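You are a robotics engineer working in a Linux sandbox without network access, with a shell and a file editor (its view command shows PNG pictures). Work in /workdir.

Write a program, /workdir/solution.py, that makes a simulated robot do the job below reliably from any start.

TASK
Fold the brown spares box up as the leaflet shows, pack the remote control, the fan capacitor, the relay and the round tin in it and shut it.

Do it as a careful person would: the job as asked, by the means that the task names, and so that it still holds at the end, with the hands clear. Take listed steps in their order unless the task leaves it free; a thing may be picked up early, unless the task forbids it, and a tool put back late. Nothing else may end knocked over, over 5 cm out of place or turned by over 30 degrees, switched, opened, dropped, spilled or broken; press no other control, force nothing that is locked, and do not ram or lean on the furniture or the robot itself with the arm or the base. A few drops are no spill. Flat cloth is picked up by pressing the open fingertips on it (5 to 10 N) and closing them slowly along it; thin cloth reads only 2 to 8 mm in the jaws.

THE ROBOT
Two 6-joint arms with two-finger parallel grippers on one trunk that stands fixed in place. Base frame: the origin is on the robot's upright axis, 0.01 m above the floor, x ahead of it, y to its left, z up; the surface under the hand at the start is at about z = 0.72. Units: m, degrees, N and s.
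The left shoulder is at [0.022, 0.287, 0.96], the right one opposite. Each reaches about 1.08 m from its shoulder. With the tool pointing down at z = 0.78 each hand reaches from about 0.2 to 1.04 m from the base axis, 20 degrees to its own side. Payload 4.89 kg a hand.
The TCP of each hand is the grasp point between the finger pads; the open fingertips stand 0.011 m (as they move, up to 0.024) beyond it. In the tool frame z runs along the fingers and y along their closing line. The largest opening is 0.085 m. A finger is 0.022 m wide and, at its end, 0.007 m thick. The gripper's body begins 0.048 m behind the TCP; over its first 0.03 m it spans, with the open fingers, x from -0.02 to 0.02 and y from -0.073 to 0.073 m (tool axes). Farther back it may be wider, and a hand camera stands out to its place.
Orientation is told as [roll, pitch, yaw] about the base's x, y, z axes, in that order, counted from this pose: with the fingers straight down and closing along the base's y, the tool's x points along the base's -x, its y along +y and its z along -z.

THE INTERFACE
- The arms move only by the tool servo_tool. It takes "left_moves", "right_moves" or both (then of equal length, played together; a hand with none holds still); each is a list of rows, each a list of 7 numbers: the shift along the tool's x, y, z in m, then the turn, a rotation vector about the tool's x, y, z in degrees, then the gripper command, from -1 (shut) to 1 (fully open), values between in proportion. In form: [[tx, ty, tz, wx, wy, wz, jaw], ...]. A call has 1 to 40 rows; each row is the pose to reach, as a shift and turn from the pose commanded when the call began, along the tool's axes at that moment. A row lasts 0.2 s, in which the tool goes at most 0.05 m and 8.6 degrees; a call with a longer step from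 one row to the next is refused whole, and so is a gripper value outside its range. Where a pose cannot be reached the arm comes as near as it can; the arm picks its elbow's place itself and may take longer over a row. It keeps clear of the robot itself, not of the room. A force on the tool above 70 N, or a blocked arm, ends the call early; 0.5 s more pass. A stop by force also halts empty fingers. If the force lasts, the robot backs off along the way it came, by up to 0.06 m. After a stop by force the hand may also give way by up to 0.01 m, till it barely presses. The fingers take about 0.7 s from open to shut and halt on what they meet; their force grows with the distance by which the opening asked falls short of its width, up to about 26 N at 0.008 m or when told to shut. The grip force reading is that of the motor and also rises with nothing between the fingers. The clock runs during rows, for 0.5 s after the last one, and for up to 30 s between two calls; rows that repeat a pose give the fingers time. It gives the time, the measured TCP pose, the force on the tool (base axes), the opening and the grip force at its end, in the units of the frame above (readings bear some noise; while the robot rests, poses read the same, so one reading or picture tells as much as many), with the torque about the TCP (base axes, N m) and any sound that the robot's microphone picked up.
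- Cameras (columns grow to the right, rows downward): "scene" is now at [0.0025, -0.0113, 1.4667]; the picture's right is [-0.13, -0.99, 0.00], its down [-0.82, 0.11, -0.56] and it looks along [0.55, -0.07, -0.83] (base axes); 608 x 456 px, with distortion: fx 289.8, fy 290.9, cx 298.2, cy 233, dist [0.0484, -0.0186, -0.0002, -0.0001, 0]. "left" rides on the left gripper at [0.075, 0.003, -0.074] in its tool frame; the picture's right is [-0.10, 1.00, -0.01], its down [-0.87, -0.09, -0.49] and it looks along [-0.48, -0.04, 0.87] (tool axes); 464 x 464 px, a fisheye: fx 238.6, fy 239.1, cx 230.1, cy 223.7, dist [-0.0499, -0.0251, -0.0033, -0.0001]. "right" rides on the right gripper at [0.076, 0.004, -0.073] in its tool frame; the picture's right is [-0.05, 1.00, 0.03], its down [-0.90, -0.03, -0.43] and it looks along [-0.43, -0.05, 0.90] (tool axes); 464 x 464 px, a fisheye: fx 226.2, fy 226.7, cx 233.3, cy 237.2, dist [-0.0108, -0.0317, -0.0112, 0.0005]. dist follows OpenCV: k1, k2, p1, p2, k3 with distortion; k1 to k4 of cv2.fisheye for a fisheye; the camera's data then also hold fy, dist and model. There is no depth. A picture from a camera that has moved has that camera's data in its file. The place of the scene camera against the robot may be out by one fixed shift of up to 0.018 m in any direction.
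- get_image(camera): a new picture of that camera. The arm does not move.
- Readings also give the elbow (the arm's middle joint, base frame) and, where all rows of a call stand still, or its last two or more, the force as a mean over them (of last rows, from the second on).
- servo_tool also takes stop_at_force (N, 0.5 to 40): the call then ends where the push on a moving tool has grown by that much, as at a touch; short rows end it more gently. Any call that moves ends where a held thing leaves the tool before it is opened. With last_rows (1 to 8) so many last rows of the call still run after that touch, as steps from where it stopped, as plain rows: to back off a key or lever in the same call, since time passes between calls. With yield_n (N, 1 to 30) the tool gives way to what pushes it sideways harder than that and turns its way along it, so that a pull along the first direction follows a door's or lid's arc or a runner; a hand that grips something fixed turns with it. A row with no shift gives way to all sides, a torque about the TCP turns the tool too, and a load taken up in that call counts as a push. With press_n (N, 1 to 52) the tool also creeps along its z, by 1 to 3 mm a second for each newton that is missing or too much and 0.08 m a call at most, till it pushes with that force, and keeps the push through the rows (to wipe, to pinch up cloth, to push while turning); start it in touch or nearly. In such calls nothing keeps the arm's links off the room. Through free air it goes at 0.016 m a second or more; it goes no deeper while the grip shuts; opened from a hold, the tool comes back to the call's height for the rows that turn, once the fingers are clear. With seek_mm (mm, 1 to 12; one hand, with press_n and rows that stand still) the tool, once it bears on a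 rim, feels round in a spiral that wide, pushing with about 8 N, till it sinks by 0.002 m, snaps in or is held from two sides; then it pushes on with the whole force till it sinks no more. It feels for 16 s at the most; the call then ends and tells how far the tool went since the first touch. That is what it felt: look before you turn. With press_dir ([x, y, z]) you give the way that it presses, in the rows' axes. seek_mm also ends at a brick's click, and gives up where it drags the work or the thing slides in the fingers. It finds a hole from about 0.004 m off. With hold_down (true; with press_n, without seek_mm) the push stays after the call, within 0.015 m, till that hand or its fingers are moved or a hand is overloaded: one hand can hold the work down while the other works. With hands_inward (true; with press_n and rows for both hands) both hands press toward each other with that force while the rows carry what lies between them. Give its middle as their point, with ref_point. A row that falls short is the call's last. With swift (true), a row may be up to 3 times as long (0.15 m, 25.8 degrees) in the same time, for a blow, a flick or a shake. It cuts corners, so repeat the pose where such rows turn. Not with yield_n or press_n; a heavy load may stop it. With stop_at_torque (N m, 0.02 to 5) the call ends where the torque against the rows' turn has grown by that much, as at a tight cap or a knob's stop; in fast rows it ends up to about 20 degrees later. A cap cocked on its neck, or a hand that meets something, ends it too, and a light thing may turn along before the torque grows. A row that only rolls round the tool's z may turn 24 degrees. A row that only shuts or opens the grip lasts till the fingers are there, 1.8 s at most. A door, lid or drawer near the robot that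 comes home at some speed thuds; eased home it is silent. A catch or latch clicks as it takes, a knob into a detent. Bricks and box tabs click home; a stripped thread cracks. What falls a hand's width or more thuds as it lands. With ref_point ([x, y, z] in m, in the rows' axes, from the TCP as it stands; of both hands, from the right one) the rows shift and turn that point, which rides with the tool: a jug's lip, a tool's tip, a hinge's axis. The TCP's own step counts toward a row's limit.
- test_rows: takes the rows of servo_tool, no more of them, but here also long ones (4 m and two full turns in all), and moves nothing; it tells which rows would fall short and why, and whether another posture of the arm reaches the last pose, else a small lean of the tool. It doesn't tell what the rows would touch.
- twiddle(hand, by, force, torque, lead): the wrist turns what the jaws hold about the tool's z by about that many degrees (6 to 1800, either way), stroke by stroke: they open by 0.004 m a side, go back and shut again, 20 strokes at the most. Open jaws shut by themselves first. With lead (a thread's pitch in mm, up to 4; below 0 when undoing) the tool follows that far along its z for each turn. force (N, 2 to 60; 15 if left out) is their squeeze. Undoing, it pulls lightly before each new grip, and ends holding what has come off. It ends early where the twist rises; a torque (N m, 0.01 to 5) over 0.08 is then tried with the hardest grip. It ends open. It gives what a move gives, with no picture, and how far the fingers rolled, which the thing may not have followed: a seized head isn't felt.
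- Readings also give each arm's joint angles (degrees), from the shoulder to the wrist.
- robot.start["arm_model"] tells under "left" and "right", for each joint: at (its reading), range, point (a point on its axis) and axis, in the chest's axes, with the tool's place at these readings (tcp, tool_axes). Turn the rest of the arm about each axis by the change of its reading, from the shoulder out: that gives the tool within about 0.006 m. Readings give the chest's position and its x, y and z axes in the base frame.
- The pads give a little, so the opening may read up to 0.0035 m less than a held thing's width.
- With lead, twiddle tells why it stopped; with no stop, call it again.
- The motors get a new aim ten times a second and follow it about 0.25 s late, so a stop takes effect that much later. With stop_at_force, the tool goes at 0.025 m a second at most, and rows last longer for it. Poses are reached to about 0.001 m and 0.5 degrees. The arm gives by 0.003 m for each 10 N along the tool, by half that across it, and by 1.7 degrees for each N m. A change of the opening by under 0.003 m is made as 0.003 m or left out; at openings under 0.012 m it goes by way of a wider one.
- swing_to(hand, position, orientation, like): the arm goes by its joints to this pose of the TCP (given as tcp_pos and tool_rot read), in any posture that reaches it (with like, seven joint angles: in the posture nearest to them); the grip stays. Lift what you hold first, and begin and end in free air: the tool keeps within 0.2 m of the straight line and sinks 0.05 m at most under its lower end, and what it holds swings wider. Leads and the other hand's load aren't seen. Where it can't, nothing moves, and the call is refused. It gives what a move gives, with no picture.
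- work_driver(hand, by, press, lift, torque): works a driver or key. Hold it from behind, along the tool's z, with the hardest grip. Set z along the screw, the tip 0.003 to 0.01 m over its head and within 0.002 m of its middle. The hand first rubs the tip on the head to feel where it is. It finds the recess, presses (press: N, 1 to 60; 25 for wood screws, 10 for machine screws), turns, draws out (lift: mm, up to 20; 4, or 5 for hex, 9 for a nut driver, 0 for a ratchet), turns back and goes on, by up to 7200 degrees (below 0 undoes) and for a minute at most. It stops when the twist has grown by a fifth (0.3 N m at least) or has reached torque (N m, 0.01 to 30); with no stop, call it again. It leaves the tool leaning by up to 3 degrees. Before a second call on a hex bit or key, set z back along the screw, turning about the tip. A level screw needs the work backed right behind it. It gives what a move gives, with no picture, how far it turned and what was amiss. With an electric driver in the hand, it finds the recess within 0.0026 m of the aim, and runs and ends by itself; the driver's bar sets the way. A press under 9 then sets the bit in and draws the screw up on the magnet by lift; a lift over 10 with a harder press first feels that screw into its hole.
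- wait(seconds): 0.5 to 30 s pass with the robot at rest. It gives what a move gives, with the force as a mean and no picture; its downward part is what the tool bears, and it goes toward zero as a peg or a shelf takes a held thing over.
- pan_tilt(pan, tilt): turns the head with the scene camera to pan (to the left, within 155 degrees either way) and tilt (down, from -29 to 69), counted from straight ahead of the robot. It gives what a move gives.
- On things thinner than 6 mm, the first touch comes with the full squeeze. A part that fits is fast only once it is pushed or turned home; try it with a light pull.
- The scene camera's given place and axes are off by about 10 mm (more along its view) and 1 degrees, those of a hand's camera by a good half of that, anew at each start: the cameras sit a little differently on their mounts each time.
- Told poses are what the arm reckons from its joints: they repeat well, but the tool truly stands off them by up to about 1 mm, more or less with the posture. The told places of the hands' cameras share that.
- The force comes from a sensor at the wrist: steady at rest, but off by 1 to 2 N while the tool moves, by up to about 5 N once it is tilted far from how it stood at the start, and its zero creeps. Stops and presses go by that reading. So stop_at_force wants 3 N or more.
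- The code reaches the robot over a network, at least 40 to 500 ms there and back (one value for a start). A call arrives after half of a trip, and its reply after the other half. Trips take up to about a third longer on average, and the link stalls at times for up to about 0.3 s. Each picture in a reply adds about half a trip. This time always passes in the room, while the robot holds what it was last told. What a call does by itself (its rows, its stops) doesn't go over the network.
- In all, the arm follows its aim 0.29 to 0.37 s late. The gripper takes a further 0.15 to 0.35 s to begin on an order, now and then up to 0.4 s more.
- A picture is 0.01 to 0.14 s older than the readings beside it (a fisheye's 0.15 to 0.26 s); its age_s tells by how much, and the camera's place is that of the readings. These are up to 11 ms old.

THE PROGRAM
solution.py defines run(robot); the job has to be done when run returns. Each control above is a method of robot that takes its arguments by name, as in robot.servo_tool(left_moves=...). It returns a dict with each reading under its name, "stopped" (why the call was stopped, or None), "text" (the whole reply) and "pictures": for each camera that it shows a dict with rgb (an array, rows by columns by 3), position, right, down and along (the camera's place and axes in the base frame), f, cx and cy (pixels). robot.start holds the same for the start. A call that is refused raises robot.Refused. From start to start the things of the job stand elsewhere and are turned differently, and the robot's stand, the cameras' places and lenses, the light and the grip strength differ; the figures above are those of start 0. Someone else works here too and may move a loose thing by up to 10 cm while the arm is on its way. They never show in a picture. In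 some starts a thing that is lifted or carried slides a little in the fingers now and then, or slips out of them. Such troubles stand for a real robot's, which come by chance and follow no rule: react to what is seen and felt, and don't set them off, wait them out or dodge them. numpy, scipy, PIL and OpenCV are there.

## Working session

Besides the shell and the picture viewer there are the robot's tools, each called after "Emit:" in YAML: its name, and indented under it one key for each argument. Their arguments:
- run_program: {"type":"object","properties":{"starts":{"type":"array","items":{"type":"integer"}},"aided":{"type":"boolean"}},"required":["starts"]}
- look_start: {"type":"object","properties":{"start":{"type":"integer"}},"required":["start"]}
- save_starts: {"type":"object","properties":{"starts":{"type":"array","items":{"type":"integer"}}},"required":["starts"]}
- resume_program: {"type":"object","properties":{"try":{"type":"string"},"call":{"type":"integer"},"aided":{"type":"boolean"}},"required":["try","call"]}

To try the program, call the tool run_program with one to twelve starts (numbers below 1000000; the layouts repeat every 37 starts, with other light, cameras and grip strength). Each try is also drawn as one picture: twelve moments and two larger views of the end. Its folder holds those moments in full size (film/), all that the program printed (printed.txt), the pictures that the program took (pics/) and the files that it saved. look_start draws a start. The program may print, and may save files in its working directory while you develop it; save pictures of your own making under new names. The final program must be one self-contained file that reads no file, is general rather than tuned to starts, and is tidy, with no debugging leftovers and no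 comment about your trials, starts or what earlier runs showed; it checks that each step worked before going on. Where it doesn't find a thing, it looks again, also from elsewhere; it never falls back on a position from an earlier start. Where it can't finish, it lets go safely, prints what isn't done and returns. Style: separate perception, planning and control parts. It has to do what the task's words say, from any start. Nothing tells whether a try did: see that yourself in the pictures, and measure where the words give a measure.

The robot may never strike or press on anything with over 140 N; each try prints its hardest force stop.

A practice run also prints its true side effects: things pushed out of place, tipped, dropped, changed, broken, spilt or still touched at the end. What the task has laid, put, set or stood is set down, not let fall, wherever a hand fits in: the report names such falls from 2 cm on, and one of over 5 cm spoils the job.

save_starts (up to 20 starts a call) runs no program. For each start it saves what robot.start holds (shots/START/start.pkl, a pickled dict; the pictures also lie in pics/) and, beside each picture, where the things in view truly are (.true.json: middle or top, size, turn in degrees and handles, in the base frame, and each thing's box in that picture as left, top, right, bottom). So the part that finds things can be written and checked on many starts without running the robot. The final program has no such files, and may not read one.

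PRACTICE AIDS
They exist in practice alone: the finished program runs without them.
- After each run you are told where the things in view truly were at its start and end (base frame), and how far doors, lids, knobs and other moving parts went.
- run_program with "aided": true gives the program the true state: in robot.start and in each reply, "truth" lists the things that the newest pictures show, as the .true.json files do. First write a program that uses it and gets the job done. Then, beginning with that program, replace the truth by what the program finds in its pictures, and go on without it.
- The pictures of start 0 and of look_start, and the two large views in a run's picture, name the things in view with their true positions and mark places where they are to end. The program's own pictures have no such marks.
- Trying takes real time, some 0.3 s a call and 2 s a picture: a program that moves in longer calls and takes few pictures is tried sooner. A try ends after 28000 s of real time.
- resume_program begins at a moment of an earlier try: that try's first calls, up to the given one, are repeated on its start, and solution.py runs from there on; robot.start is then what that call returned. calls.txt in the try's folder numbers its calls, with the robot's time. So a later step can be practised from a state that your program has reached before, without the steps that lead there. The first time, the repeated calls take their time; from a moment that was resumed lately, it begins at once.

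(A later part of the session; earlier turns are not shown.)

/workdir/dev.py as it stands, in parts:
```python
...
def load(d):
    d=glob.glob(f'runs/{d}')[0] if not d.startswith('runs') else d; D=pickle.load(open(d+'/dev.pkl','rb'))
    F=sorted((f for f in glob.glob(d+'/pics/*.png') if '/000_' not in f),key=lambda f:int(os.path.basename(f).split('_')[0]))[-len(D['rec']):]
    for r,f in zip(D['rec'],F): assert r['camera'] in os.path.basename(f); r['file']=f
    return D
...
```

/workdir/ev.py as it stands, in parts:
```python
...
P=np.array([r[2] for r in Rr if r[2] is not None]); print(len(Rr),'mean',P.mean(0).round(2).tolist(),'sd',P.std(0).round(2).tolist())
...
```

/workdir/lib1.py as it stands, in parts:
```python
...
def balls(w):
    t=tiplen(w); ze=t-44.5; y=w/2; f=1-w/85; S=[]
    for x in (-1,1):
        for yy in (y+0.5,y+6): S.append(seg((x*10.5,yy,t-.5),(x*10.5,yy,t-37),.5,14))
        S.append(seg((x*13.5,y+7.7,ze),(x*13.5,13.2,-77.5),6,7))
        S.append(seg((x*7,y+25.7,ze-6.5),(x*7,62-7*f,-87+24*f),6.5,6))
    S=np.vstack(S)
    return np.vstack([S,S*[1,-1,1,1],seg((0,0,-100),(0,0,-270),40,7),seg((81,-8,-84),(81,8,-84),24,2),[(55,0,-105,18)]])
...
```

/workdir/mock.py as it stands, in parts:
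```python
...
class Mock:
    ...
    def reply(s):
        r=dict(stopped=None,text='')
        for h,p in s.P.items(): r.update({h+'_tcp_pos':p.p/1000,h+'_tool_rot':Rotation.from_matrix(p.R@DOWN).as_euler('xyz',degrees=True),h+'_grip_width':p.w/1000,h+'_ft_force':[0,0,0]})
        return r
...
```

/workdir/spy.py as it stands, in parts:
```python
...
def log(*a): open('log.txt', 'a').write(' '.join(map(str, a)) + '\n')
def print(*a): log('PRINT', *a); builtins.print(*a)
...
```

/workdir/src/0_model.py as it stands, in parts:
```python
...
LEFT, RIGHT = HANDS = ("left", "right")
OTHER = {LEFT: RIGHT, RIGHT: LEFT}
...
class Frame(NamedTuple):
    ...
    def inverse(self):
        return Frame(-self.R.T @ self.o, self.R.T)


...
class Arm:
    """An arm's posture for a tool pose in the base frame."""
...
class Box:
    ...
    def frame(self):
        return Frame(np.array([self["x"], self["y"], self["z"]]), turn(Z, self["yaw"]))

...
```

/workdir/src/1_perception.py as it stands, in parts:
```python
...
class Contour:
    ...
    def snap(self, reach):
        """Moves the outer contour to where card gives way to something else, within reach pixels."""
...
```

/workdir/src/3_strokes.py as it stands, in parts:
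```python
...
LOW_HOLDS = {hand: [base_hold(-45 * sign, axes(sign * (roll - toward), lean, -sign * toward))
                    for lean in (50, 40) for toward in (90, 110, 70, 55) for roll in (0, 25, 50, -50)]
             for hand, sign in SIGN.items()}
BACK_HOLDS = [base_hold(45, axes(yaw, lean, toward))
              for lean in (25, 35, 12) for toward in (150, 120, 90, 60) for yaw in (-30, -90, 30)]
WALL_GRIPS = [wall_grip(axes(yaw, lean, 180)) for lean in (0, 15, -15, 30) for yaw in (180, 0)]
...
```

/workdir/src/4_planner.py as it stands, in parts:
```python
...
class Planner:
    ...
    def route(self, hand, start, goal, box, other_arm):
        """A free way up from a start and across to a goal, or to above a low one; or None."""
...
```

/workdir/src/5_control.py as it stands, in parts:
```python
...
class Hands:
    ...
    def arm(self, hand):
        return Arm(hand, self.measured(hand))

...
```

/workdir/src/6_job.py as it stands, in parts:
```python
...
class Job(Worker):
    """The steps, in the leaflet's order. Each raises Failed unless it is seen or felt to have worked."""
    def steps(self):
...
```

```bash
cd /workdir && ls runs/060_start26/film runs/060_start7/film | tr '\n' ' '; grep -E '^(191|194|207|247|258|270)\b' runs/060_start26/calls.txt | cut -c1-100; ./S 060_start7 6 6 | grep -v 'w85.0F' | sed -n 45,75p
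```

```text
runs/060_start26/film: 00_0s.png 01_20s.png 02_61s.png 03_85s.png 04_130s.png 05_170s.png 06_237s.png 07_301s.png 08_419s.png 09_528s.png 10_693s.png 11_750s.png  runs/060_start7/film: 00_0s.png 01_31s.png 02_76s.png 03_115s.png 04_166s.png 05_247s.png 06_387s.png 07_538s.png 08_699s.png 09_821s.png 10_961s.png 11_1104s.png 191 392.8 s servo_tool
194 397.0 s servo_tool
207 416.5 s servo_tool
247 488.2 s servo_tool
258 509.1 s servo_tool
270 565.8 s servo_tool
PRINT roll the front wall over and lock it: the fold isn't seen to have stayed
  290 L(0.9 44.9 4.8)F(-2.5 -2.8 31.4) press_n=30 
 LOOK24 err(0.8 0.2 -0.5 0.2) 
  296 R(1.4 -188.8 79.8)w29.7F(0.6 2.7 -0.6) 
  301 R(1.9 -65.5 69.5)w59.9F(2.2 -1.3 5.9) LFE=96 RFE=96 FW=61 WT=62 IW=52 
  302 R(2.0 -56.9 49.8)w58.5F(2.4 -0.9 5.6) LFE=88 RFE=89 FW=76 IW=48 
  303 R(1.1 -54.9 42.4)w54.9F(2.3 -0.0 4.9) FW=81 WT=64 IW=52 
  304 R(1.4 -56.0 37.2)w45.1F(3.4 0.7 6.1) FW=86 WT=67 IW=62 
  305 R(1.3 -58.1 33.4)w39.5F(2.2 -0.2 6.1) LFE=91 RFE=91 FW=90 WT=72 IW=71 
  306 R(1.0 -60.6 31.5)w34.7F(1.6 0.3 6.1) LS=88 WT=75 IW=80 
  307 R(1.0 -64.0 30.3)w34.7F(1.2 0.5 8.1) RS=89 WT=82 
  308 R(1.0 -65.9 30.3)w34.7F(1.6 5.0 7.3) LFE=90 RFE=90 WT=85 
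  310 R(2.0 -64.2 26.9)w35.6F(4.7 8.0 19.4) 
  311 R(2.0 -64.2 26.7)w35.6F(4.3 8.0 19.1) 
  312 L(-0.1 44.3 6.2)F(1.3 -0.5 3.0) press_n=2 
  315 L(67.3 -62.3 79.8) moved(0.2 -1.3 -0.8) 
  316 L(66.8 -62.4 66.1) Fr(-1.2 3.3 22.3) 
  318 L(67.7 -62.4 57.3)F(-4.5 1.1 37.9) press_n=38 
  319 R(1.9 -62.9 26.7)w35.3F(1.0 2.3 3.2) WT=87 IW=77 
  320 R(1.5 -62.5 26.7)w35.3F(1.3 2.7 3.3) IW=75 
  321 R(1.8 -62.4 27.0)w35.3F(1.4 3.3 3.4) WT=89 IW=74 
  322 R(1.7 -62.4 27.1)w35.3F(0.8 3.2 3.7) 
  323 R(2.0 -62.1 27.1)w35.3F(1.0 3.5 3.4) IW=71 
  324 R(2.0 -61.6 27.1)w35.3F(0.8 2.6 3.1) WT=92 
  325 R(2.0 -61.6 27.1)w35.3F(0.9 2.5 3.3) IW=70 
  326 R(1.8 -61.4 27.1)w35.3F(0.8 2.9 3.0) 
  327 R(1.8 -61.4 27.1)w35.3F(1.2 3.1 3.1) WT=94 IW=67 
  328 R(1.8 -61.4 27.1)w35.3F(1.4 2.9 3.3) 
  329 R(1.5 -61.1 27.1)w35.3F(1.3 3.1 3.0) LS=90 
  330 R(1.5 -61.1 27.1)w35.3F(1.2 2.9 3.2) IW=66 
  331 L(67.1 -61.4 57.7)F(3.4 -0.5 3.7) press_n=2 
```

View /workdir/runs/060_start26/film/09_528s.png

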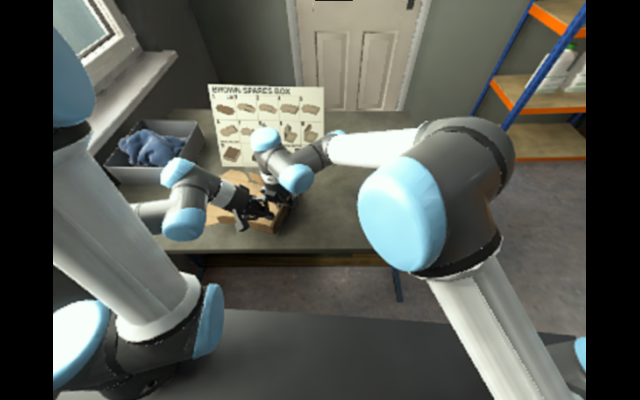

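View /workdir/runs/060_start26/film/08_419s.png

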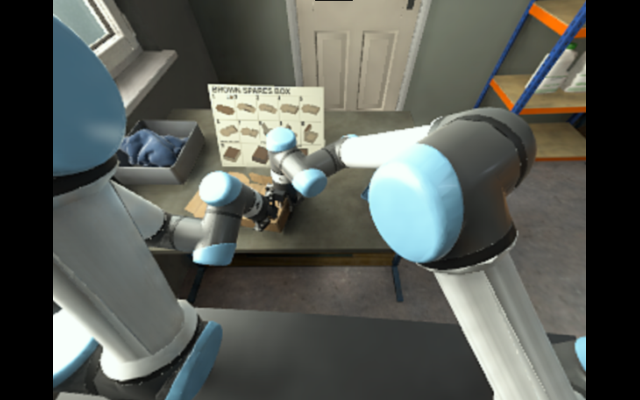

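```bash
cd /workdir && cat > t11.py <<'E'
from mock import *
D=load(sys.argv[1]); i=int(sys.argv[2]); snap=pickle.loads(D['snaps'][i]); n=int(sys.argv[1].split('start')[1])%37
m=Mock(n); m.P=dict(snap['aim']); m.start=m.reply(); job=m.job=Job(m); job.__dict__.update(snap['job'])
ALL = LOW_HOLDS[LEFT] + LOW_HOLDS[RIGHT] + BACK_HOLDS + WALL_GRIPS
job.holds = {h: ALL[i] for h, i in snap['holds'].items()}; job.hands.aim = snap['aim']
dev.locate=lambda box,*a:box; job.hands.view=lambda *a:None
fo=job.hands.follow
def follow(h,route):
    o=job.hands.arm(OTHER[h]); print(h)
    for p in route:
        a=Arm(h,p); d=cdist(a.balls[:,:3],o.balls[:,:3])-a.balls[:,3:]-o.balls[:,3]; k,l=np.unravel_index(d.argmin(),d.shape)
        if d.min()<25: print('  ',job.box.frame.inverse()(p.tip).round(),round(a.roll),round(d.min()),((a.balls[k,:3]-p.p)@p.R).round(),((o.balls[l,:3]-m.P[OTHER[h]].p)@m.P[OTHER[h]].R).round())
    fo(h,route)
job.hands.follow=follow
job.steps()[i][1](); print(m.worst)
E
python3 t11.py 060_start26 6 | head -50
```

```text
right
left
   [-15.  20.  80.] -66 20 [-10.  -6.  14.] [ -7. -55. -63.]
   [-22.   8.  80.] -71 14 [-10.   1.  14.] [ -7. -55. -63.]
   [-29.  -5.  80.] -75 11 [-11.   6.  24.] [ -7. -48. -54.]
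   [-36. -17.  80.] -80 14 [-10.   6.  24.] [ -7. -40. -45.]
   [-44. -29.  80.] -84 14 [ -7.  26. -27.] [  -0.   -0. -100.]
   [-51. -41.  80.] -88 7 [ -7.  48. -54.] [  -0.   -0. -128.]
   [-58. -53.  80.] -93 2 [ -7.  55. -63.] [  -0.   -0. -157.]
   [-65. -65.  80.] -97 7 [ -7.  55. -63.] [  -0.   -0. -157.]
   [-65. -65.  80.] -97 7 [ -7.  55. -63.] [  -0.   -0. -157.]
   [-65. -65.  80.] -97 7 [ -7.  55. -63.] [  -0.   -0. -157.]
left
   [-65. -65.  81.] -97 6 [ -7.  55. -63.] [  -0.   -0. -128.]
   [-65. -65.  81.] -97 6 [ -7.  55. -63.] [  -0.   -0. -128.]
   [-67. -52.  87.] -95 8 [ -7.  55. -63.] [  -0.   -0. -128.]
   [-70. -39.  93.] -94 16 [ -7.  55. -63.] [  -0.   -0. -128.]
right
{'gap': np.float64(2.388964992942064), 'far': np.float64(142.10276812719223), 'near': np.float64(22.9434322917177), 'roll': np.float64(45.51459728336499), 'leaf': np.float64(152.74243808126585), 'bin': np.float64(109.37934898564735)}
```

```bash
cd /workdir && cat >> t11.py <<'E'
E
sed -i 's/^    o=job.hands.arm(OTHER\[h\]); print(h)/    o=job.hands.arm(OTHER[h]); print(h,(job.box.frame.R.T@route[-1].R).T.round(2).tolist(),(job.box.frame.R.T@m.P[OTHER[h]].R).T.round(2).tolist())/' t11.py; python3 t11.py 060_start26 6 | grep -v '^  '; python3 - <<'E'
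import cv2,numpy as np
a=cv2.imread('runs/060_start26/film/08_419s.png')[110:270,170:370]; b=cv2.imread('runs/060_start26/film/09_528s.png')[110:270,150:350]
cv2.imwrite('v/a.png',cv2.resize(np.hstack([a,b]),None,fx=3.5,fy=3.5,interpolation=cv2.INTER_CUBIC))
E
```

```text
right [[1.0, -0.0, -0.0], [-0.0, -0.71, -0.71], [-0.0, 0.71, -0.71]] [[-0.78, 0.46, -0.43], [0.5, 0.86, 0.0], [0.37, -0.21, -0.9]]
left [[0.0, 1.0, 0.0], [0.91, -0.0, 0.42], [0.42, -0.0, -0.91]] [[1.0, -0.0, -0.0], [-0.0, -1.0, 0.0], [-0.0, -0.0, -1.0]]
left [[-0.97, -0.25, 0.0], [-0.25, 0.97, 0.0], [0.0, 0.0, -1.0]] [[1.0, -0.0, -0.0], [-0.0, -1.0, 0.0], [-0.0, -0.0, -1.0]]
right [[0.97, 0.03, 0.22], [0.14, -0.86, -0.49], [0.18, 0.51, -0.84]] [[-0.97, -0.25, -0.0], [-0.25, 0.97, 0.0], [0.0, 0.0, -1.0]]
{'gap': np.float64(2.388964992942064), 'far': np.float64(142.10276812719223), 'near': np.float64(22.9434322917177), 'roll': np.float64(45.51459728336499), 'leaf': np.float64(152.74243808126585), 'bin': np.float64(109.37934898564735)}
```

View /workdir/v/a.png

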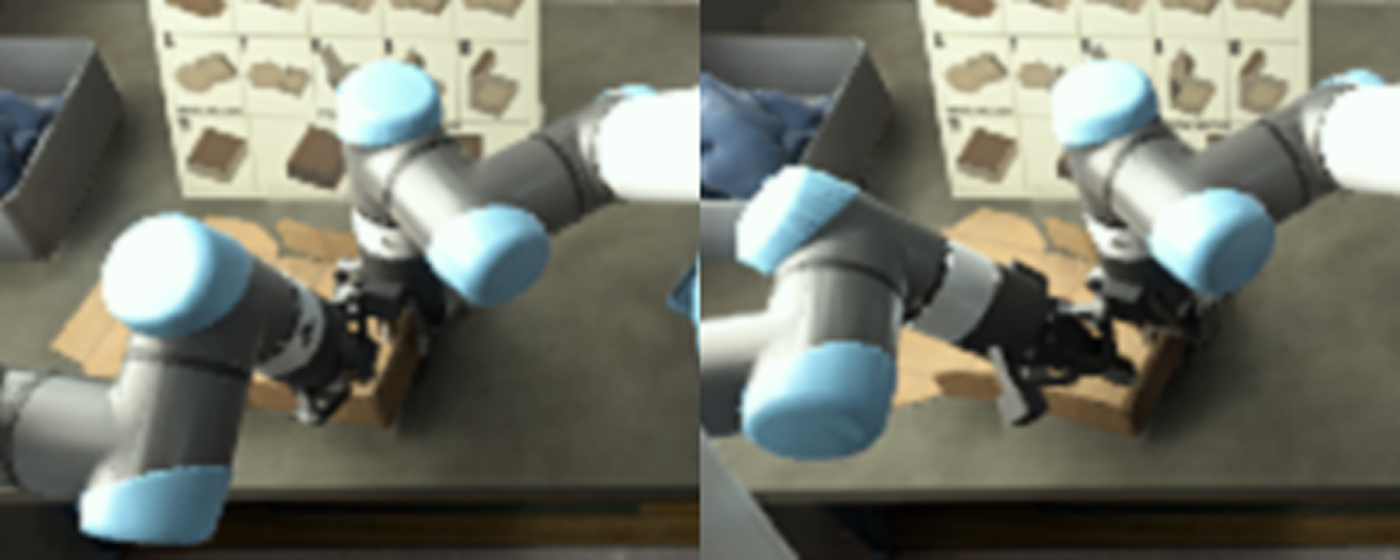

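```bash
cd /workdir && ./S 060_start1 5 5 | grep -v 'w85.0F' | head -22; echo; ./S 060_start2 11 11 | grep -E 'LOOK|PRINT|CHEAT' | head -6;  ./S 060_start16 10 10 | grep -E 'LOOK|PRINT|CHEAT' | head -9; grep -B7 -A2 'PRINT pack' runs/060_start16/log.txt runs/060_start22/log.txt -h | cut -c1-200
```

```text
STEP 5 fold up the front wall call=147 t=331/484
  148 L(3.0 46.6 7.4) press_n=2 
 LOOK16 err(0.3 1.4 -1.0 0.1) 
  161 R(-67.9 -71.4 16.2)w2.9 moved(-1.1 1.5 -0.9) 
  162 R(-69.3 -63.9 14.1)w3.2F(-2.1 0.7 4.1) LS=78 LFE=82 FW=42 WT=2 BW=-2 moved(-3.6 -14.3 4.2) tilt44 
  163 seconds=1 tilt44 
  164 R(-68.5 -74.2 16.6)w2.9 LS=81 LFE=80 FW=20 BW=0 moved(-1.2 24.4 1.4) 
 LOOK17 err(-0.0 0.8 -1.0 -0.3) LFE=85/80 FW:18.7
  CHEAT
  174 R(-96.3 0.7 11.3)w2.9 LS=89 FW=17 
  175 R(-96.6 0.7 11.7)w2.9 moved(-15.8 -9.8 -18.4) 
  176 R(-96.6 0.5 12.3)w30.1 LS=86 
  182 L(-0.6 45.7 7.5) press_n=30 !! stopped in row 3 (left hand): the force on the tool passed its limit at 70 N (the readings are from after the stop); the commanded po
PRINT fold up the front wall: stopped in row 3 (left hand): the force on the tool passed its limit at 70 N (the readings are from after the stop); the commanded pose is n
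  191 L(-0.4 44.7 7.0)F(-1.2 -6.5 28.3) press_n=30 
 LOOK18 err(0.6 0.9 -1.0 0.0) 
  200 R(-19.5 -154.5 32.8) FW=30 IW=2 
  201 R(-20.3 -115.5 66.9)F(-0.7 -2.8 -0.4) LS=82 LFE=84 FW=62 WT=4 IW=4 
  202 R(-19.8 -79.4 31.3)F(-1.0 -8.6 2.6) LFE=96 RFE=95 FW=91 WT=0 IW=1 
  203 Fl(1.0 -1.3 29.3) seconds=4 moved(0.5 1.6 -0.2) 
  204 R(-19.7 -181.4 30.6) LFE=84 RFE=85 FW=50 
 LOOK19 err(0.3 1.0 -1.0 0.0) LFE=80/84 FW:50.1

 LOOK28 err(0.6 0.9 0.2 0.1) WT=90/87 IW=90/94 BW=39/42 LW=80/58 LW:79.5
  CHEAT
 LOOK29 err(-0.6 0.8 0.2 -0.3) WT=90/86 IW=90/94 LW=54/46 LW:53.9
  CHEAT
 LOOK30 err(-1.0 0.6 0.2 -0.3) WT=90/86 IW=90/94 LW:45.7
 LOOK31 err(-0.6 1.8 0.2 -0.1) WT=90/86 IW=90/94 LW=57/46 LW:56.8
 LOOK28 None
  CHEAT
 LOOK29 err(-0.2 0.6 -0.5 0.0) WT=90/84 IW=90/96 RW=-6/0 RW:-5.9
  CHEAT
 LOOK30 err(-0.1 -0.5 -0.5 0.0) WT=90/84 IW=90/96 RW:-1.8
 LOOK31 err(-0.8 0.2 -0.5 -0.5) WT=90/84 IW=90/96 RW=8/0 RW:7.5
  CHEAT
PRINT fold in the lid's right wing: the fold isn't seen to have stayed
 LOOK32 err(0.9 0.3 -0.5 -0.1) WT=90/83 IW=90/98
  472 R(-57.9 133.7 273.4)w85.2 
 LOOK45 err(1.7 -0.6 -0.5 0.2) WT=90/80 IW=90/99
  475 R(-57.9 133.6 273.3)w85.2 
  476 R(7.3 -327.5 92.7)w85.2 
 CONFIRM46 fan capacitor:None
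  479 R(9.3 -327.8 40.4)w60.3 capacitor(-22.2 -326.1 13.2)-178/0 
  480 R(9.7 -327.5 23.1)w60.3 stop_at_force=6.0 !! stopped in row 4 (right hand): the force on the tool changed by as much as was asked; the commanded pose now lies on the row's line, as far along as 
PRINT pack the fan capacitor: a finger met something
  481 R(9.8 -327.7 26.1)w60.3 
  482 R(9.7 -327.6 28.2)w68.4 
--
  569 R(-267.2 -623.3 263.7) 
  570 L(9.1 420.4 267.6) 
  571 L(139.0 -258.2 96.5)w85.1 
 CONFIRM50 relay:None
  574 L(135.9 -257.8 39.3)w47.1 relay(72.0 -297.7 14.8)57/0 
  575 L(135.8 -257.8 14.1)w47.1 stop_at_force=6.0 
  576 L(135.8 -257.8 11.5) 
PRINT pack the relay: the fingers didn't close on it
  577 L(135.7 -258.0 14.6) 
  578 L(135.8 -258.0 14.5)w8.0 
```

```bash
cd /workdir && for s in 1 2 3 7 11 16 18 21 22; do echo "== $s"; ./S 060_start$s 5 5 | grep -B1 -A2 -m1 'tilt[34]'| cut -c1-150; done
```

```text
== 1
  161 R(-67.9 -71.4 16.2)w2.9 moved(-1.1 1.5 -0.9) 
  162 R(-69.3 -63.9 14.1)w3.2F(-2.1 0.7 4.1) LS=78 LFE=82 FW=42 WT=2 BW=-2 moved(-3.6 -14.3 4.2) tilt44 
  163 seconds=1 tilt44 
  164 R(-68.5 -74.2 16.6)w2.9 LS=81 LFE=80 FW=20 BW=0 moved(-1.2 24.4 1.4) 
== 2
  139 R(66.6 -71.4 18.7)w2.9 moved(-0.3 -2.3 -0.2) 
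  140 R(67.8 -66.3 15.0)w2.9F(1.8 1.3 6.5) RS=78 RFE=81 FW=43 moved(5.2 -12.7 -4.5) tilt44 
  141 seconds=1 tilt44 
  142 R(67.0 -75.3 18.6)w2.9F(0.7 -0.2 2.9) RS=81 RFE=78 FW=20 moved(1.7 23.7 -1.7) 
== 3
 LOOK15 err(1.7 0.1 0.1 0.3) 
  139 R(72.5 -65.0 15.6)w3.3F(0.4 1.8 3.1) RS=77 RFE=82 FW=43 moved(3.1 -14.2 -4.1) tilt44 
  140 seconds=1 tilt44 
  141 R(71.4 -73.4 19.3)w3.0F(0.4 1.1 3.7) RS=80 RFE=80 FW=20 moved(1.3 22.6 -0.9) 
== 7
 LOOK16 err(0.4 1.0 -0.5 0.1) 
  178 R(-69.2 -63.9 13.0)w3.1F(-1.4 3.2 2.1) LS=79 LFE=80 FW=43 moved(-3.2 -14.0 3.3) tilt44 
  179 seconds=1 tilt44 
  180 R(-68.8 -75.0 17.2)w2.8 LS=82 LFE=78 FW=20 moved(-1.8 24.1 1.8) 
== 11
 LOOK17 err(0.1 0.9 -0.6 0.0) 
  192 R(70.3 -63.8 14.1)w3.2 RS=80 RFE=81 FW=42 WT=2 BW=-2 moved(2.2 -14.6 -2.8) tilt44 
  193 seconds=1 tilt44 
  194 R(69.9 -74.3 17.1)w3.2 RS=82 RFE=78 FW=20 BW=0 moved(3.0 24.7 -2.4) 
== 16
 LOOK15 err(0.4 0.2 -0.5 0.1) 
  141 R(70.7 -64.9 13.5)w3.3 RS=78 RFE=80 FW=43 BW=-2 moved(3.7 -14.1 -4.1) tilt43 
  142 seconds=1 tilt43 
  143 R(69.9 -74.0 17.9)w2.7 RS=81 RFE=78 FW=20 BW=0 moved(2.2 23.9 -1.9) 
== 18
 LOOK17 err(-0.0 1.5 -0.0 0.0) 
  195 R(68.0 -59.7 14.4)w3.3F(1.5 0.4 3.4) FW=42 WT=2 moved(0.6 -17.6 -0.7) tilt44 
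  196 seconds=1 tilt44 
  197 R(67.8 -70.6 15.6)w3.0 RFE=84 FW=20 moved(1.6 23.7 -1.4) 
== 21
 LOOK15 err(-0.1 2.9 -0.2 -0.1) 
  138 R(70.3 -63.2 15.3)w2.7F(-0.7 0.1 4.5) RS=78 RFE=83 FW=42 WT=2 BW=-2 moved(1.9 -14.3 -2.8) tilt44 
  139 seconds=1 tilt44 
  140 R(70.0 -72.5 18.6)w2.7 RS=80 RFE=80 FW=20 BW=0 moved(2.6 24.6 -2.3) 
== 22
 LOOK16 err(0.6 -0.6 0.4 0.2) 
  168 R(71.3 -65.4 15.8)w3.2 RS=79 RFE=81 FW=42 WT=2 BW=-2 moved(2.9 -14.2 -3.3) tilt43 
  169 seconds=1 tilt44 
  170 R(70.5 -74.0 19.1)w3.2 RS=82 RFE=79 FW=20 BW=0 moved(2.5 23.3 -2.1) 
```

```bash
cd /workdir && ./S 060_start2 11 11 | grep -v 'w8[45]' | head -46 | cut -c1-140
```

```text
STEP 11 fold in the lid's left wing call=304 t=690/1248
  308 L(-122.4 183.5 98.1)w12.5 Fr(-0.5 -0.5 24.7) 
  310 L(-81.1 164.4 120.3)w2.9F(-2.5 0.9 2.5) LID=2 LW=110 
  312 L(-107.3 165.3 119.2)w2.9F(3.1 0.3 1.5) LW=61 
  313 L(-107.6 165.3 119.1)w25.0 LID=-0 LW=58 
 LOOK28 err(0.6 0.9 0.2 0.1) WT=90/87 IW=90/94 BW=39/42 LW=80/58 LW:79.5
  CHEAT
  322 L(-99.7 167.4 109.2)w38.7F(-5.7 -0.6 2.1) LW=57 moved(3.6 0.2 -2.2) 
  323 L(-80.7 169.2 104.9)w21.8 LW=45 
  324 L(-75.6 172.4 101.4)w13.1 LW=34 
  325 seconds=6 
  326 L(-131.1 195.0 141.3)w47.7 LW=46 
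 LOOK29 err(-0.6 0.8 0.2 -0.3) WT=90/86 IW=90/94 LW=54/46 LW:53.9
  CHEAT
 LOOK30 err(-1.0 0.6 0.2 -0.3) WT=90/86 IW=90/94 LW:45.7
 LOOK31 err(-0.6 1.8 0.2 -0.1) WT=90/86 IW=90/94 LW=57/46 LW:56.8
  CHEAT
PRINT fold in the lid's left wing: the fold isn't seen to have stayed
  339 R(0.6 -68.1 1.9)w9.3F(-0.6 -0.4 2.7) press_n=2 moved(-2.9 -0.7 0.8) 
  340 R(-0.3 -69.7 2.1)w30.1 WT=85 moved(-0.4 1.8 -0.1) 
  346 R(2.6 -68.0 7.4)w9.3 IW=96 moved(0.6 -1.6 -0.4) 
  347 R(2.8 -68.4 7.1)w9.3F(-7.3 -2.6 23.2) press_n=25 
 LOOK32 err(1.6 0.8 0.2 -0.3) WT=90/85 IW=90/96
  358 seconds=6 
 LOOK33 err(-0.4 0.7 0.2 -0.2) WT=90/85 IW=90/96 LW=48/46 LW:48.5
 LOOK34 err(-1.0 0.5 0.2 -0.4) WT=90/85 IW=90/96 LW:45.4
 LOOK35 err(-0.3 2.1 0.2 -0.2) WT=90/85 IW=90/96 LW=55/46 LW:55.2
  CHEAT
PRINT fold in the lid's left wing: the fold isn't seen to have stayed
  372 R(3.0 -67.9 1.7)w9.3 press_n=2 
  373 R(3.2 -70.6 2.2)w30.1 WT=83 moved(-0.0 2.2 -0.3) 
  379 R(0.8 -68.1 6.9)w9.3 IW=98 
  380 R(1.2 -68.2 6.7)w9.3F(-4.9 -3.8 23.6) press_n=25 BW=40 
 LOOK36 err(1.7 0.8 0.2 -0.1) WT=90/83 IW=90/98
  388 L(-88.3 172.7 106.3)w39.0 LW=51 
  391 seconds=6 
 LOOK37 err(-0.6 0.8 0.2 -0.3) WT=90/83 IW=90/98 LW=53/51 LW:52.7
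 LOOK38 err(-1.2 0.5 0.2 -0.1) WT=90/83 IW=90/98 LW:50.4
 LOOK39 err(-1.0 2.4 0.2 -0.1) WT=90/83 IW=90/98 BW=43/40 LW=60/51 LW:59.9
  CHEAT
PRINT fold in the lid's left wing: the fold isn't seen to have stayed
  405 R(1.6 -68.1 1.5)w9.3 press_n=2 moved(-1.5 0.1 0.1) 
  406 R(1.4 -69.7 2.0)w30.1 WT=81 moved(0.1 1.5 0.1) 
 END False err(1.4 -1.6 0.2 -0.2) WT=90/81 IW=90/98
```

```bash
cd /workdir && cat ev.py; python3 - <<'E'
import re,glob,collections
S=collections.defaultdict(list); P=[]; none=0;n=0
for f in sorted(glob.glob('runs/060*/log.txt')):
    for l in open(f):
        if l.startswith(' LOOK'):
            n+=1
            if 'None' in l: none+=1; continue
            P.append([float(x) for x in re.search(r'err\((.*?)\)',l)[1].split()])
            m=re.search(r'(\w+):(\S+)',l)
            if m:
                t=re.search(m[1]+r'=\S+/(\S+)',l); S[m[1]].append(f'{float(m[2]):.0f}'+('/'+t[1] if t else ''))
for k,v in S.items(): print(k,*v)
import numpy as np; P=np.array(P); print(n,none,P.mean(0).round(2),P.std(0).round(2),abs(P).max(0))
E
for s in 11 16 18 22 2; do ./S 060_start$s 10 11 | grep -B1 'seconds=6' | grep -v seconds | grep -v '^--' | cut -c1-110; done
```

```text
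"""ev.py RUNGLOB... : re-run locate on recorded looks"""
from dev import *
from multiprocessing import Pool
def one(a):
    d,i,r=a; v=mkview(r); f=locate(r['belief'],v,r['loose'],r['unknown']); t=r['true']
    if not f: return d,i,None,{},[SH[n] for n in r['unknown']]
    return d,i,np.r_[t.frame.inverse()(f.frame.o)[:2],f['yaw']-t['yaw']],{SH[n]:(f[n],t[n]) for n in (*r['loose'],*r['unknown']) if not (n=='back_wall' and t[n]<5)},[SH[n] for n in r['unknown']]
J=[(d[5:],i,r) for g in sys.argv[1:] for d in sorted(glob.glob('runs/'+g)) for i,r in enumerate(load(d)['rec']) if 'loose' in r and r['true']]
if os.environ.get('ONLY'): J=[j for j in J if any(SH[n] in os.environ['ONLY'].split(',') for n in j[2]['unknown'])]
with Pool(2) as p: Rr=p.map(one,J,4)
E={}; tol=float(os.environ.get('TOL',4))
for d,i,e,a,u in Rr:
    bad=[f"{k}{'*'*(k in u)}={x:.0f}/{y:.0f}" for k,(x,y) in a.items() if abs(x-y)>tol]
    if e is None or abs(e*(1,1,2.5)).max()>2.5 or bad: print(d,i,u,e if e is None else V(e),*bad)
    for k in u:
        if k in a: E.setdefault(k+str(int(round(a[k][1]/30)*30)),[]).append(a[k][0]-a[k][1])
P=np.array([r[2] for r in Rr if r[2] is not None]); print(len(Rr),'mean',P.mean(0).round(2).tolist(),'sd',P.std(0).round(2).tolist())
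print(' '.join(f'{k}:{np.median(x):.1f}±{np.median(abs(x-np.median(x)))*1.5:.1f}({len(x)})' for k,x in sorted(E.items())))
RS 87 86 86 86 86 85 86 86 85 86
LS 87 86 86 87 86 86 86 87 86 87
RFE 84 80/84 84 90/87 85 84 87/84 87/85 86 84
LFE 85 85 84 85 84 -15/84 85 85 85 82
FW 19 50 90 19 50 90 19 50 90 18/20 49 91 59/20 48 90 18 50 91 18 49 89 19 48 52 52 53 50/53 51/53 53 50/53 51/53 53 18 49 79/90 19 50 50/52 52 48/52 52 48/52 50/52 48/52
RBE 94 93 89 92 95/92 93 92 90
LBE 92 92 92 92 96/92 94/91 92 95
BW 43/-0 42/-0 43/-0 44/-0 44/-0 44/-0 44/-0 44/-0 44/-0 42 33 33 33 43 42/-0 43 42/-0 43/-0 42/-0 44/-0 45/-0 44/-0 44/-0 44/-0 44/-0 39/-0 39/-0 39/-0 41/31 41/31 41/31 41 42/-0 42/-0 42/-0 44/-0 43/-0 44/-0 44/-0 44/-0 44/-0
RW 58 94 -6/0 -2 8/0 56/58 95 58 92 59 96 58 98
LW 58 94 57 96 58 90 80/58 54/46 46 57/46 48/46 45 55/46 53/51 50 60/51 59 94
FL 63 62 65/63 63
LID 90/93 90/93 90/92 90/93
289 11 [ 0.13  0.78 -0.23 -0.03] [0.74 0.94 0.43 0.24] [2.9 3.4 1.  0.8]
  386 L(73.6 173.4 100.5)w13.7F(3.3 1.1 0.1) Fr(-2.0 0.1 23.9) RW=159 
  412 L(-76.4 177.3 96.0)w13.1F(-3.8 0.6 -0.4) LW=157 
  371 L(70.3 183.5 92.2)w13.5F(0.5 4.2 -1.5) RW=160 
  413 L(-69.8 184.4 89.8)w13.2F(-3.5 -0.4 1.1) LW=161 moved(0.8 0.5 -0.8) 
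  360 L(72.6 176.0 99.3)w11.8 RW=162 
  386 L(-79.0 176.8 97.0)w6.3 LID=-4 LW=172 
  441 L(72.6 174.9 99.5)w11.6 RW=163 
  467 L(-75.2 176.6 99.0)w12.7F(-3.7 0.3 1.1) LID=-1 LW=159 
  298 L(73.3 173.4 101.9)w12.8F(2.9 2.7 2.1) RW=161 
  324 L(-75.6 172.4 101.4)w13.1 LW=34 
 LOOK32 err(1.6 0.8 0.2 -0.3) WT=90/85 IW=90/96
  388 L(-88.3 172.7 106.3)w39.0 LW=51 
```

```bash
cd /workdir && grep -E 'LOOK.* None|FW=59/20|LFE=-15|FW=79/90|LW=80/58' runs/060*/log.txt | cut -c5-70; ./S 060_start22 9 9 | grep -v 'w8[45]' | grep -E 'BW|LID|PRINT' | cut -c1-130 | head -32;  ./S 060_start16 9 9 | grep -v 'w8[45]' | head -14 | cut -c1-130
```

```text
/060_start1/log.txt: LOOK27 None
/060_start1/log.txt: LOOK31 None
/060_start16/log.txt: LOOK27 None
/060_start16/log.txt: LOOK28 None
/060_start2/log.txt: LOOK16 err(-1.5 1.8 0.2 -0.2) RFE=85/78 FW=59
/060_start2/log.txt: LOOK28 err(0.6 0.9 0.2 0.1) WT=90/87 IW=90/94
/060_start21/log.txt: LOOK14 err(0.3 2.0 -0.2 -0.3) LS=85/82 LFE=-
/060_start21/log.txt: LOOK26 None
/060_start21/log.txt: LOOK30 None
/060_start22/log.txt: LOOK28 None
/060_start3/log.txt: LOOK19 err(0.8 -0.9 0.1 0.2) FW=79/90 FW:79.1
/060_start3/log.txt: LOOK26 None
/060_start3/log.txt: LOOK30 None
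/060_start7/log.txt: LOOK25 None
/060_start7/log.txt: LOOK29 None
  310 R(1.3 -68.3 9.2)w9.1F(-0.3 -1.1 3.7) LID=5 moved(0.8 1.8 -0.6) 
  312 L(-63.5 62.8 219.3) LID=11 FL=2 moved(-0.0 1.5 0.4) 
  314 seconds=5 LID=9 
  315 L(-63.5 253.9 117.8) Fr(-0.6 -1.2 24.7) LID=0 
 LOOK25 err(0.5 1.0 0.4 -0.2) IW=90/92 BW=39/-0 BW:39.4
 LOOK26 err(0.4 1.0 0.4 -0.1) IW=90/92 BW=39/-0 BW:39.1
 LOOK27 err(0.4 0.9 0.4 -0.1) IW=90/92 BW=39/-0 BW:39.1
PRINT fold up the back wall: the fold isn't seen to have stayed
  346 R(0.1 -68.9 10.4)w9.1 BW=31 moved(-0.7 -1.7 0.4) tilt7 
  351 L(-63.6 64.3 219.4) LID=6 moved(0.9 1.7 -0.2) 
  352 L(-63.4 50.2 218.1) LID=9 
  354 L(-64.2 254.9 117.1) LID=0 
 LOOK29 err(0.4 1.0 0.4 -0.2) WT=90/87 IW=90/93 BW=41/31 BW:41.2
 LOOK30 err(-0.0 1.0 0.4 -0.1) WT=90/87 IW=90/93 BW=41/31 BW:40.8
 LOOK31 err(-0.2 0.8 0.4 -0.1) WT=90/87 IW=90/93 BW=41/31 BW:40.6
PRINT fold up the back wall: the fold isn't seen to have stayed
 LOOK32 err(0.2 0.5 0.4 -0.4) WT=90/86 IW=90/95 BW=38/31
  383 L(-97.3 319.0 23.1) BW=40 
  390 L(-63.9 63.7 218.7) LID=6 
  391 L(-64.1 48.9 217.9) LID=9 
  393 L(-64.4 254.2 117.4) LID=0 
 LOOK33 err(0.0 1.1 0.4 -0.1) WT=90/86 IW=90/95 BW:41.3
STEP 9 fold up the back wall call=243 t=500/776
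  247 R(0.5 -68.1 2.6)w9.3 press_n=2 
  248 R(0.0 -67.9 3.3)w9.3 tilt7 
  249 L(-106.7 291.0 12.1) tilt7 
  250 L(-64.5 279.2 12.4) tilt7 
  251 R(0.2 -68.3 2.7)w9.3F(2.6 -1.8 4.8) LID=5 
  252 R(0.1 -68.2 2.7)w9.3F(-0.6 -7.4 25.1) press_n=25 
  253 L(-64.0 55.4 205.6) LID=10 FL=2 
  254 seconds=5 
  255 L(-67.1 249.0 105.2) LID=0 
 LOOK23 err(0.4 1.0 -0.5 0.0) IW=90/93 BW:32.8
 LOOK24 err(1.2 1.5 -0.5 0.3) IW=90/93 BW:32.8
 LOOK25 err(0.0 1.8 -0.5 -0.2) IW=90/93 BW:32.7
PRINT fold up the back wall: the fold isn't seen to have stayed
```

```bash
cd /workdir && ./S 060_start16 9 9 | sed -n 12,20p | cut -c1-120; cat show.py; python3 show.py 060_start2:16,28,31 060_start21:14 060_start3:19 060_start2:29
```

```text
  258 L(-13.0 84.3 237.1)w84.9 BW=33 
 LOOK23 err(0.4 1.0 -0.5 0.0) IW=90/93 BW:32.8
 LOOK24 err(1.2 1.5 -0.5 0.3) IW=90/93 BW:32.8
 LOOK25 err(0.0 1.8 -0.5 -0.2) IW=90/93 BW:32.7
PRINT fold up the back wall: the fold isn't seen to have stayed
  269 R(0.9 -68.2 2.7)w9.3 press_n=2 moved(-1.6 -0.0 0.0) 
  270 R(0.7 -70.3 3.0)w30.3 WT=86 IW=93 moved(-0.2 2.0 0.1) 
  277 R(0.8 -68.3 4.8)w9.3F(-1.2 -8.0 22.2) press_n=25 
 LOOK26 err(0.9 1.0 -0.5 0.1) WT=90/86 IW=90/94
"""show.py RUN:idx[,idx] ... : overlay of the true box"""
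from dev import *
ims=[]
for a in sys.argv[1:]:
    d,I=a.split(':'); D=load(d)
    for i in map(int,I.split(',')):
        r=D['rec'][i]; im=draw(r['true'] or r['belief'],mkview(r)) if not os.environ.get('RAW') else cv2.resize(cv2.imread(r['file']),None,fx=2,fy=2); cv2.putText(im,f'{d}:{i}',(5,25),0,.9,(0,255,255),2); ims.append(im)
montage(ims,min(len(ims),3 if len(ims)<7 else 4),.7 if len(ims)<4 else .55 if len(ims)<7 else .45)
```

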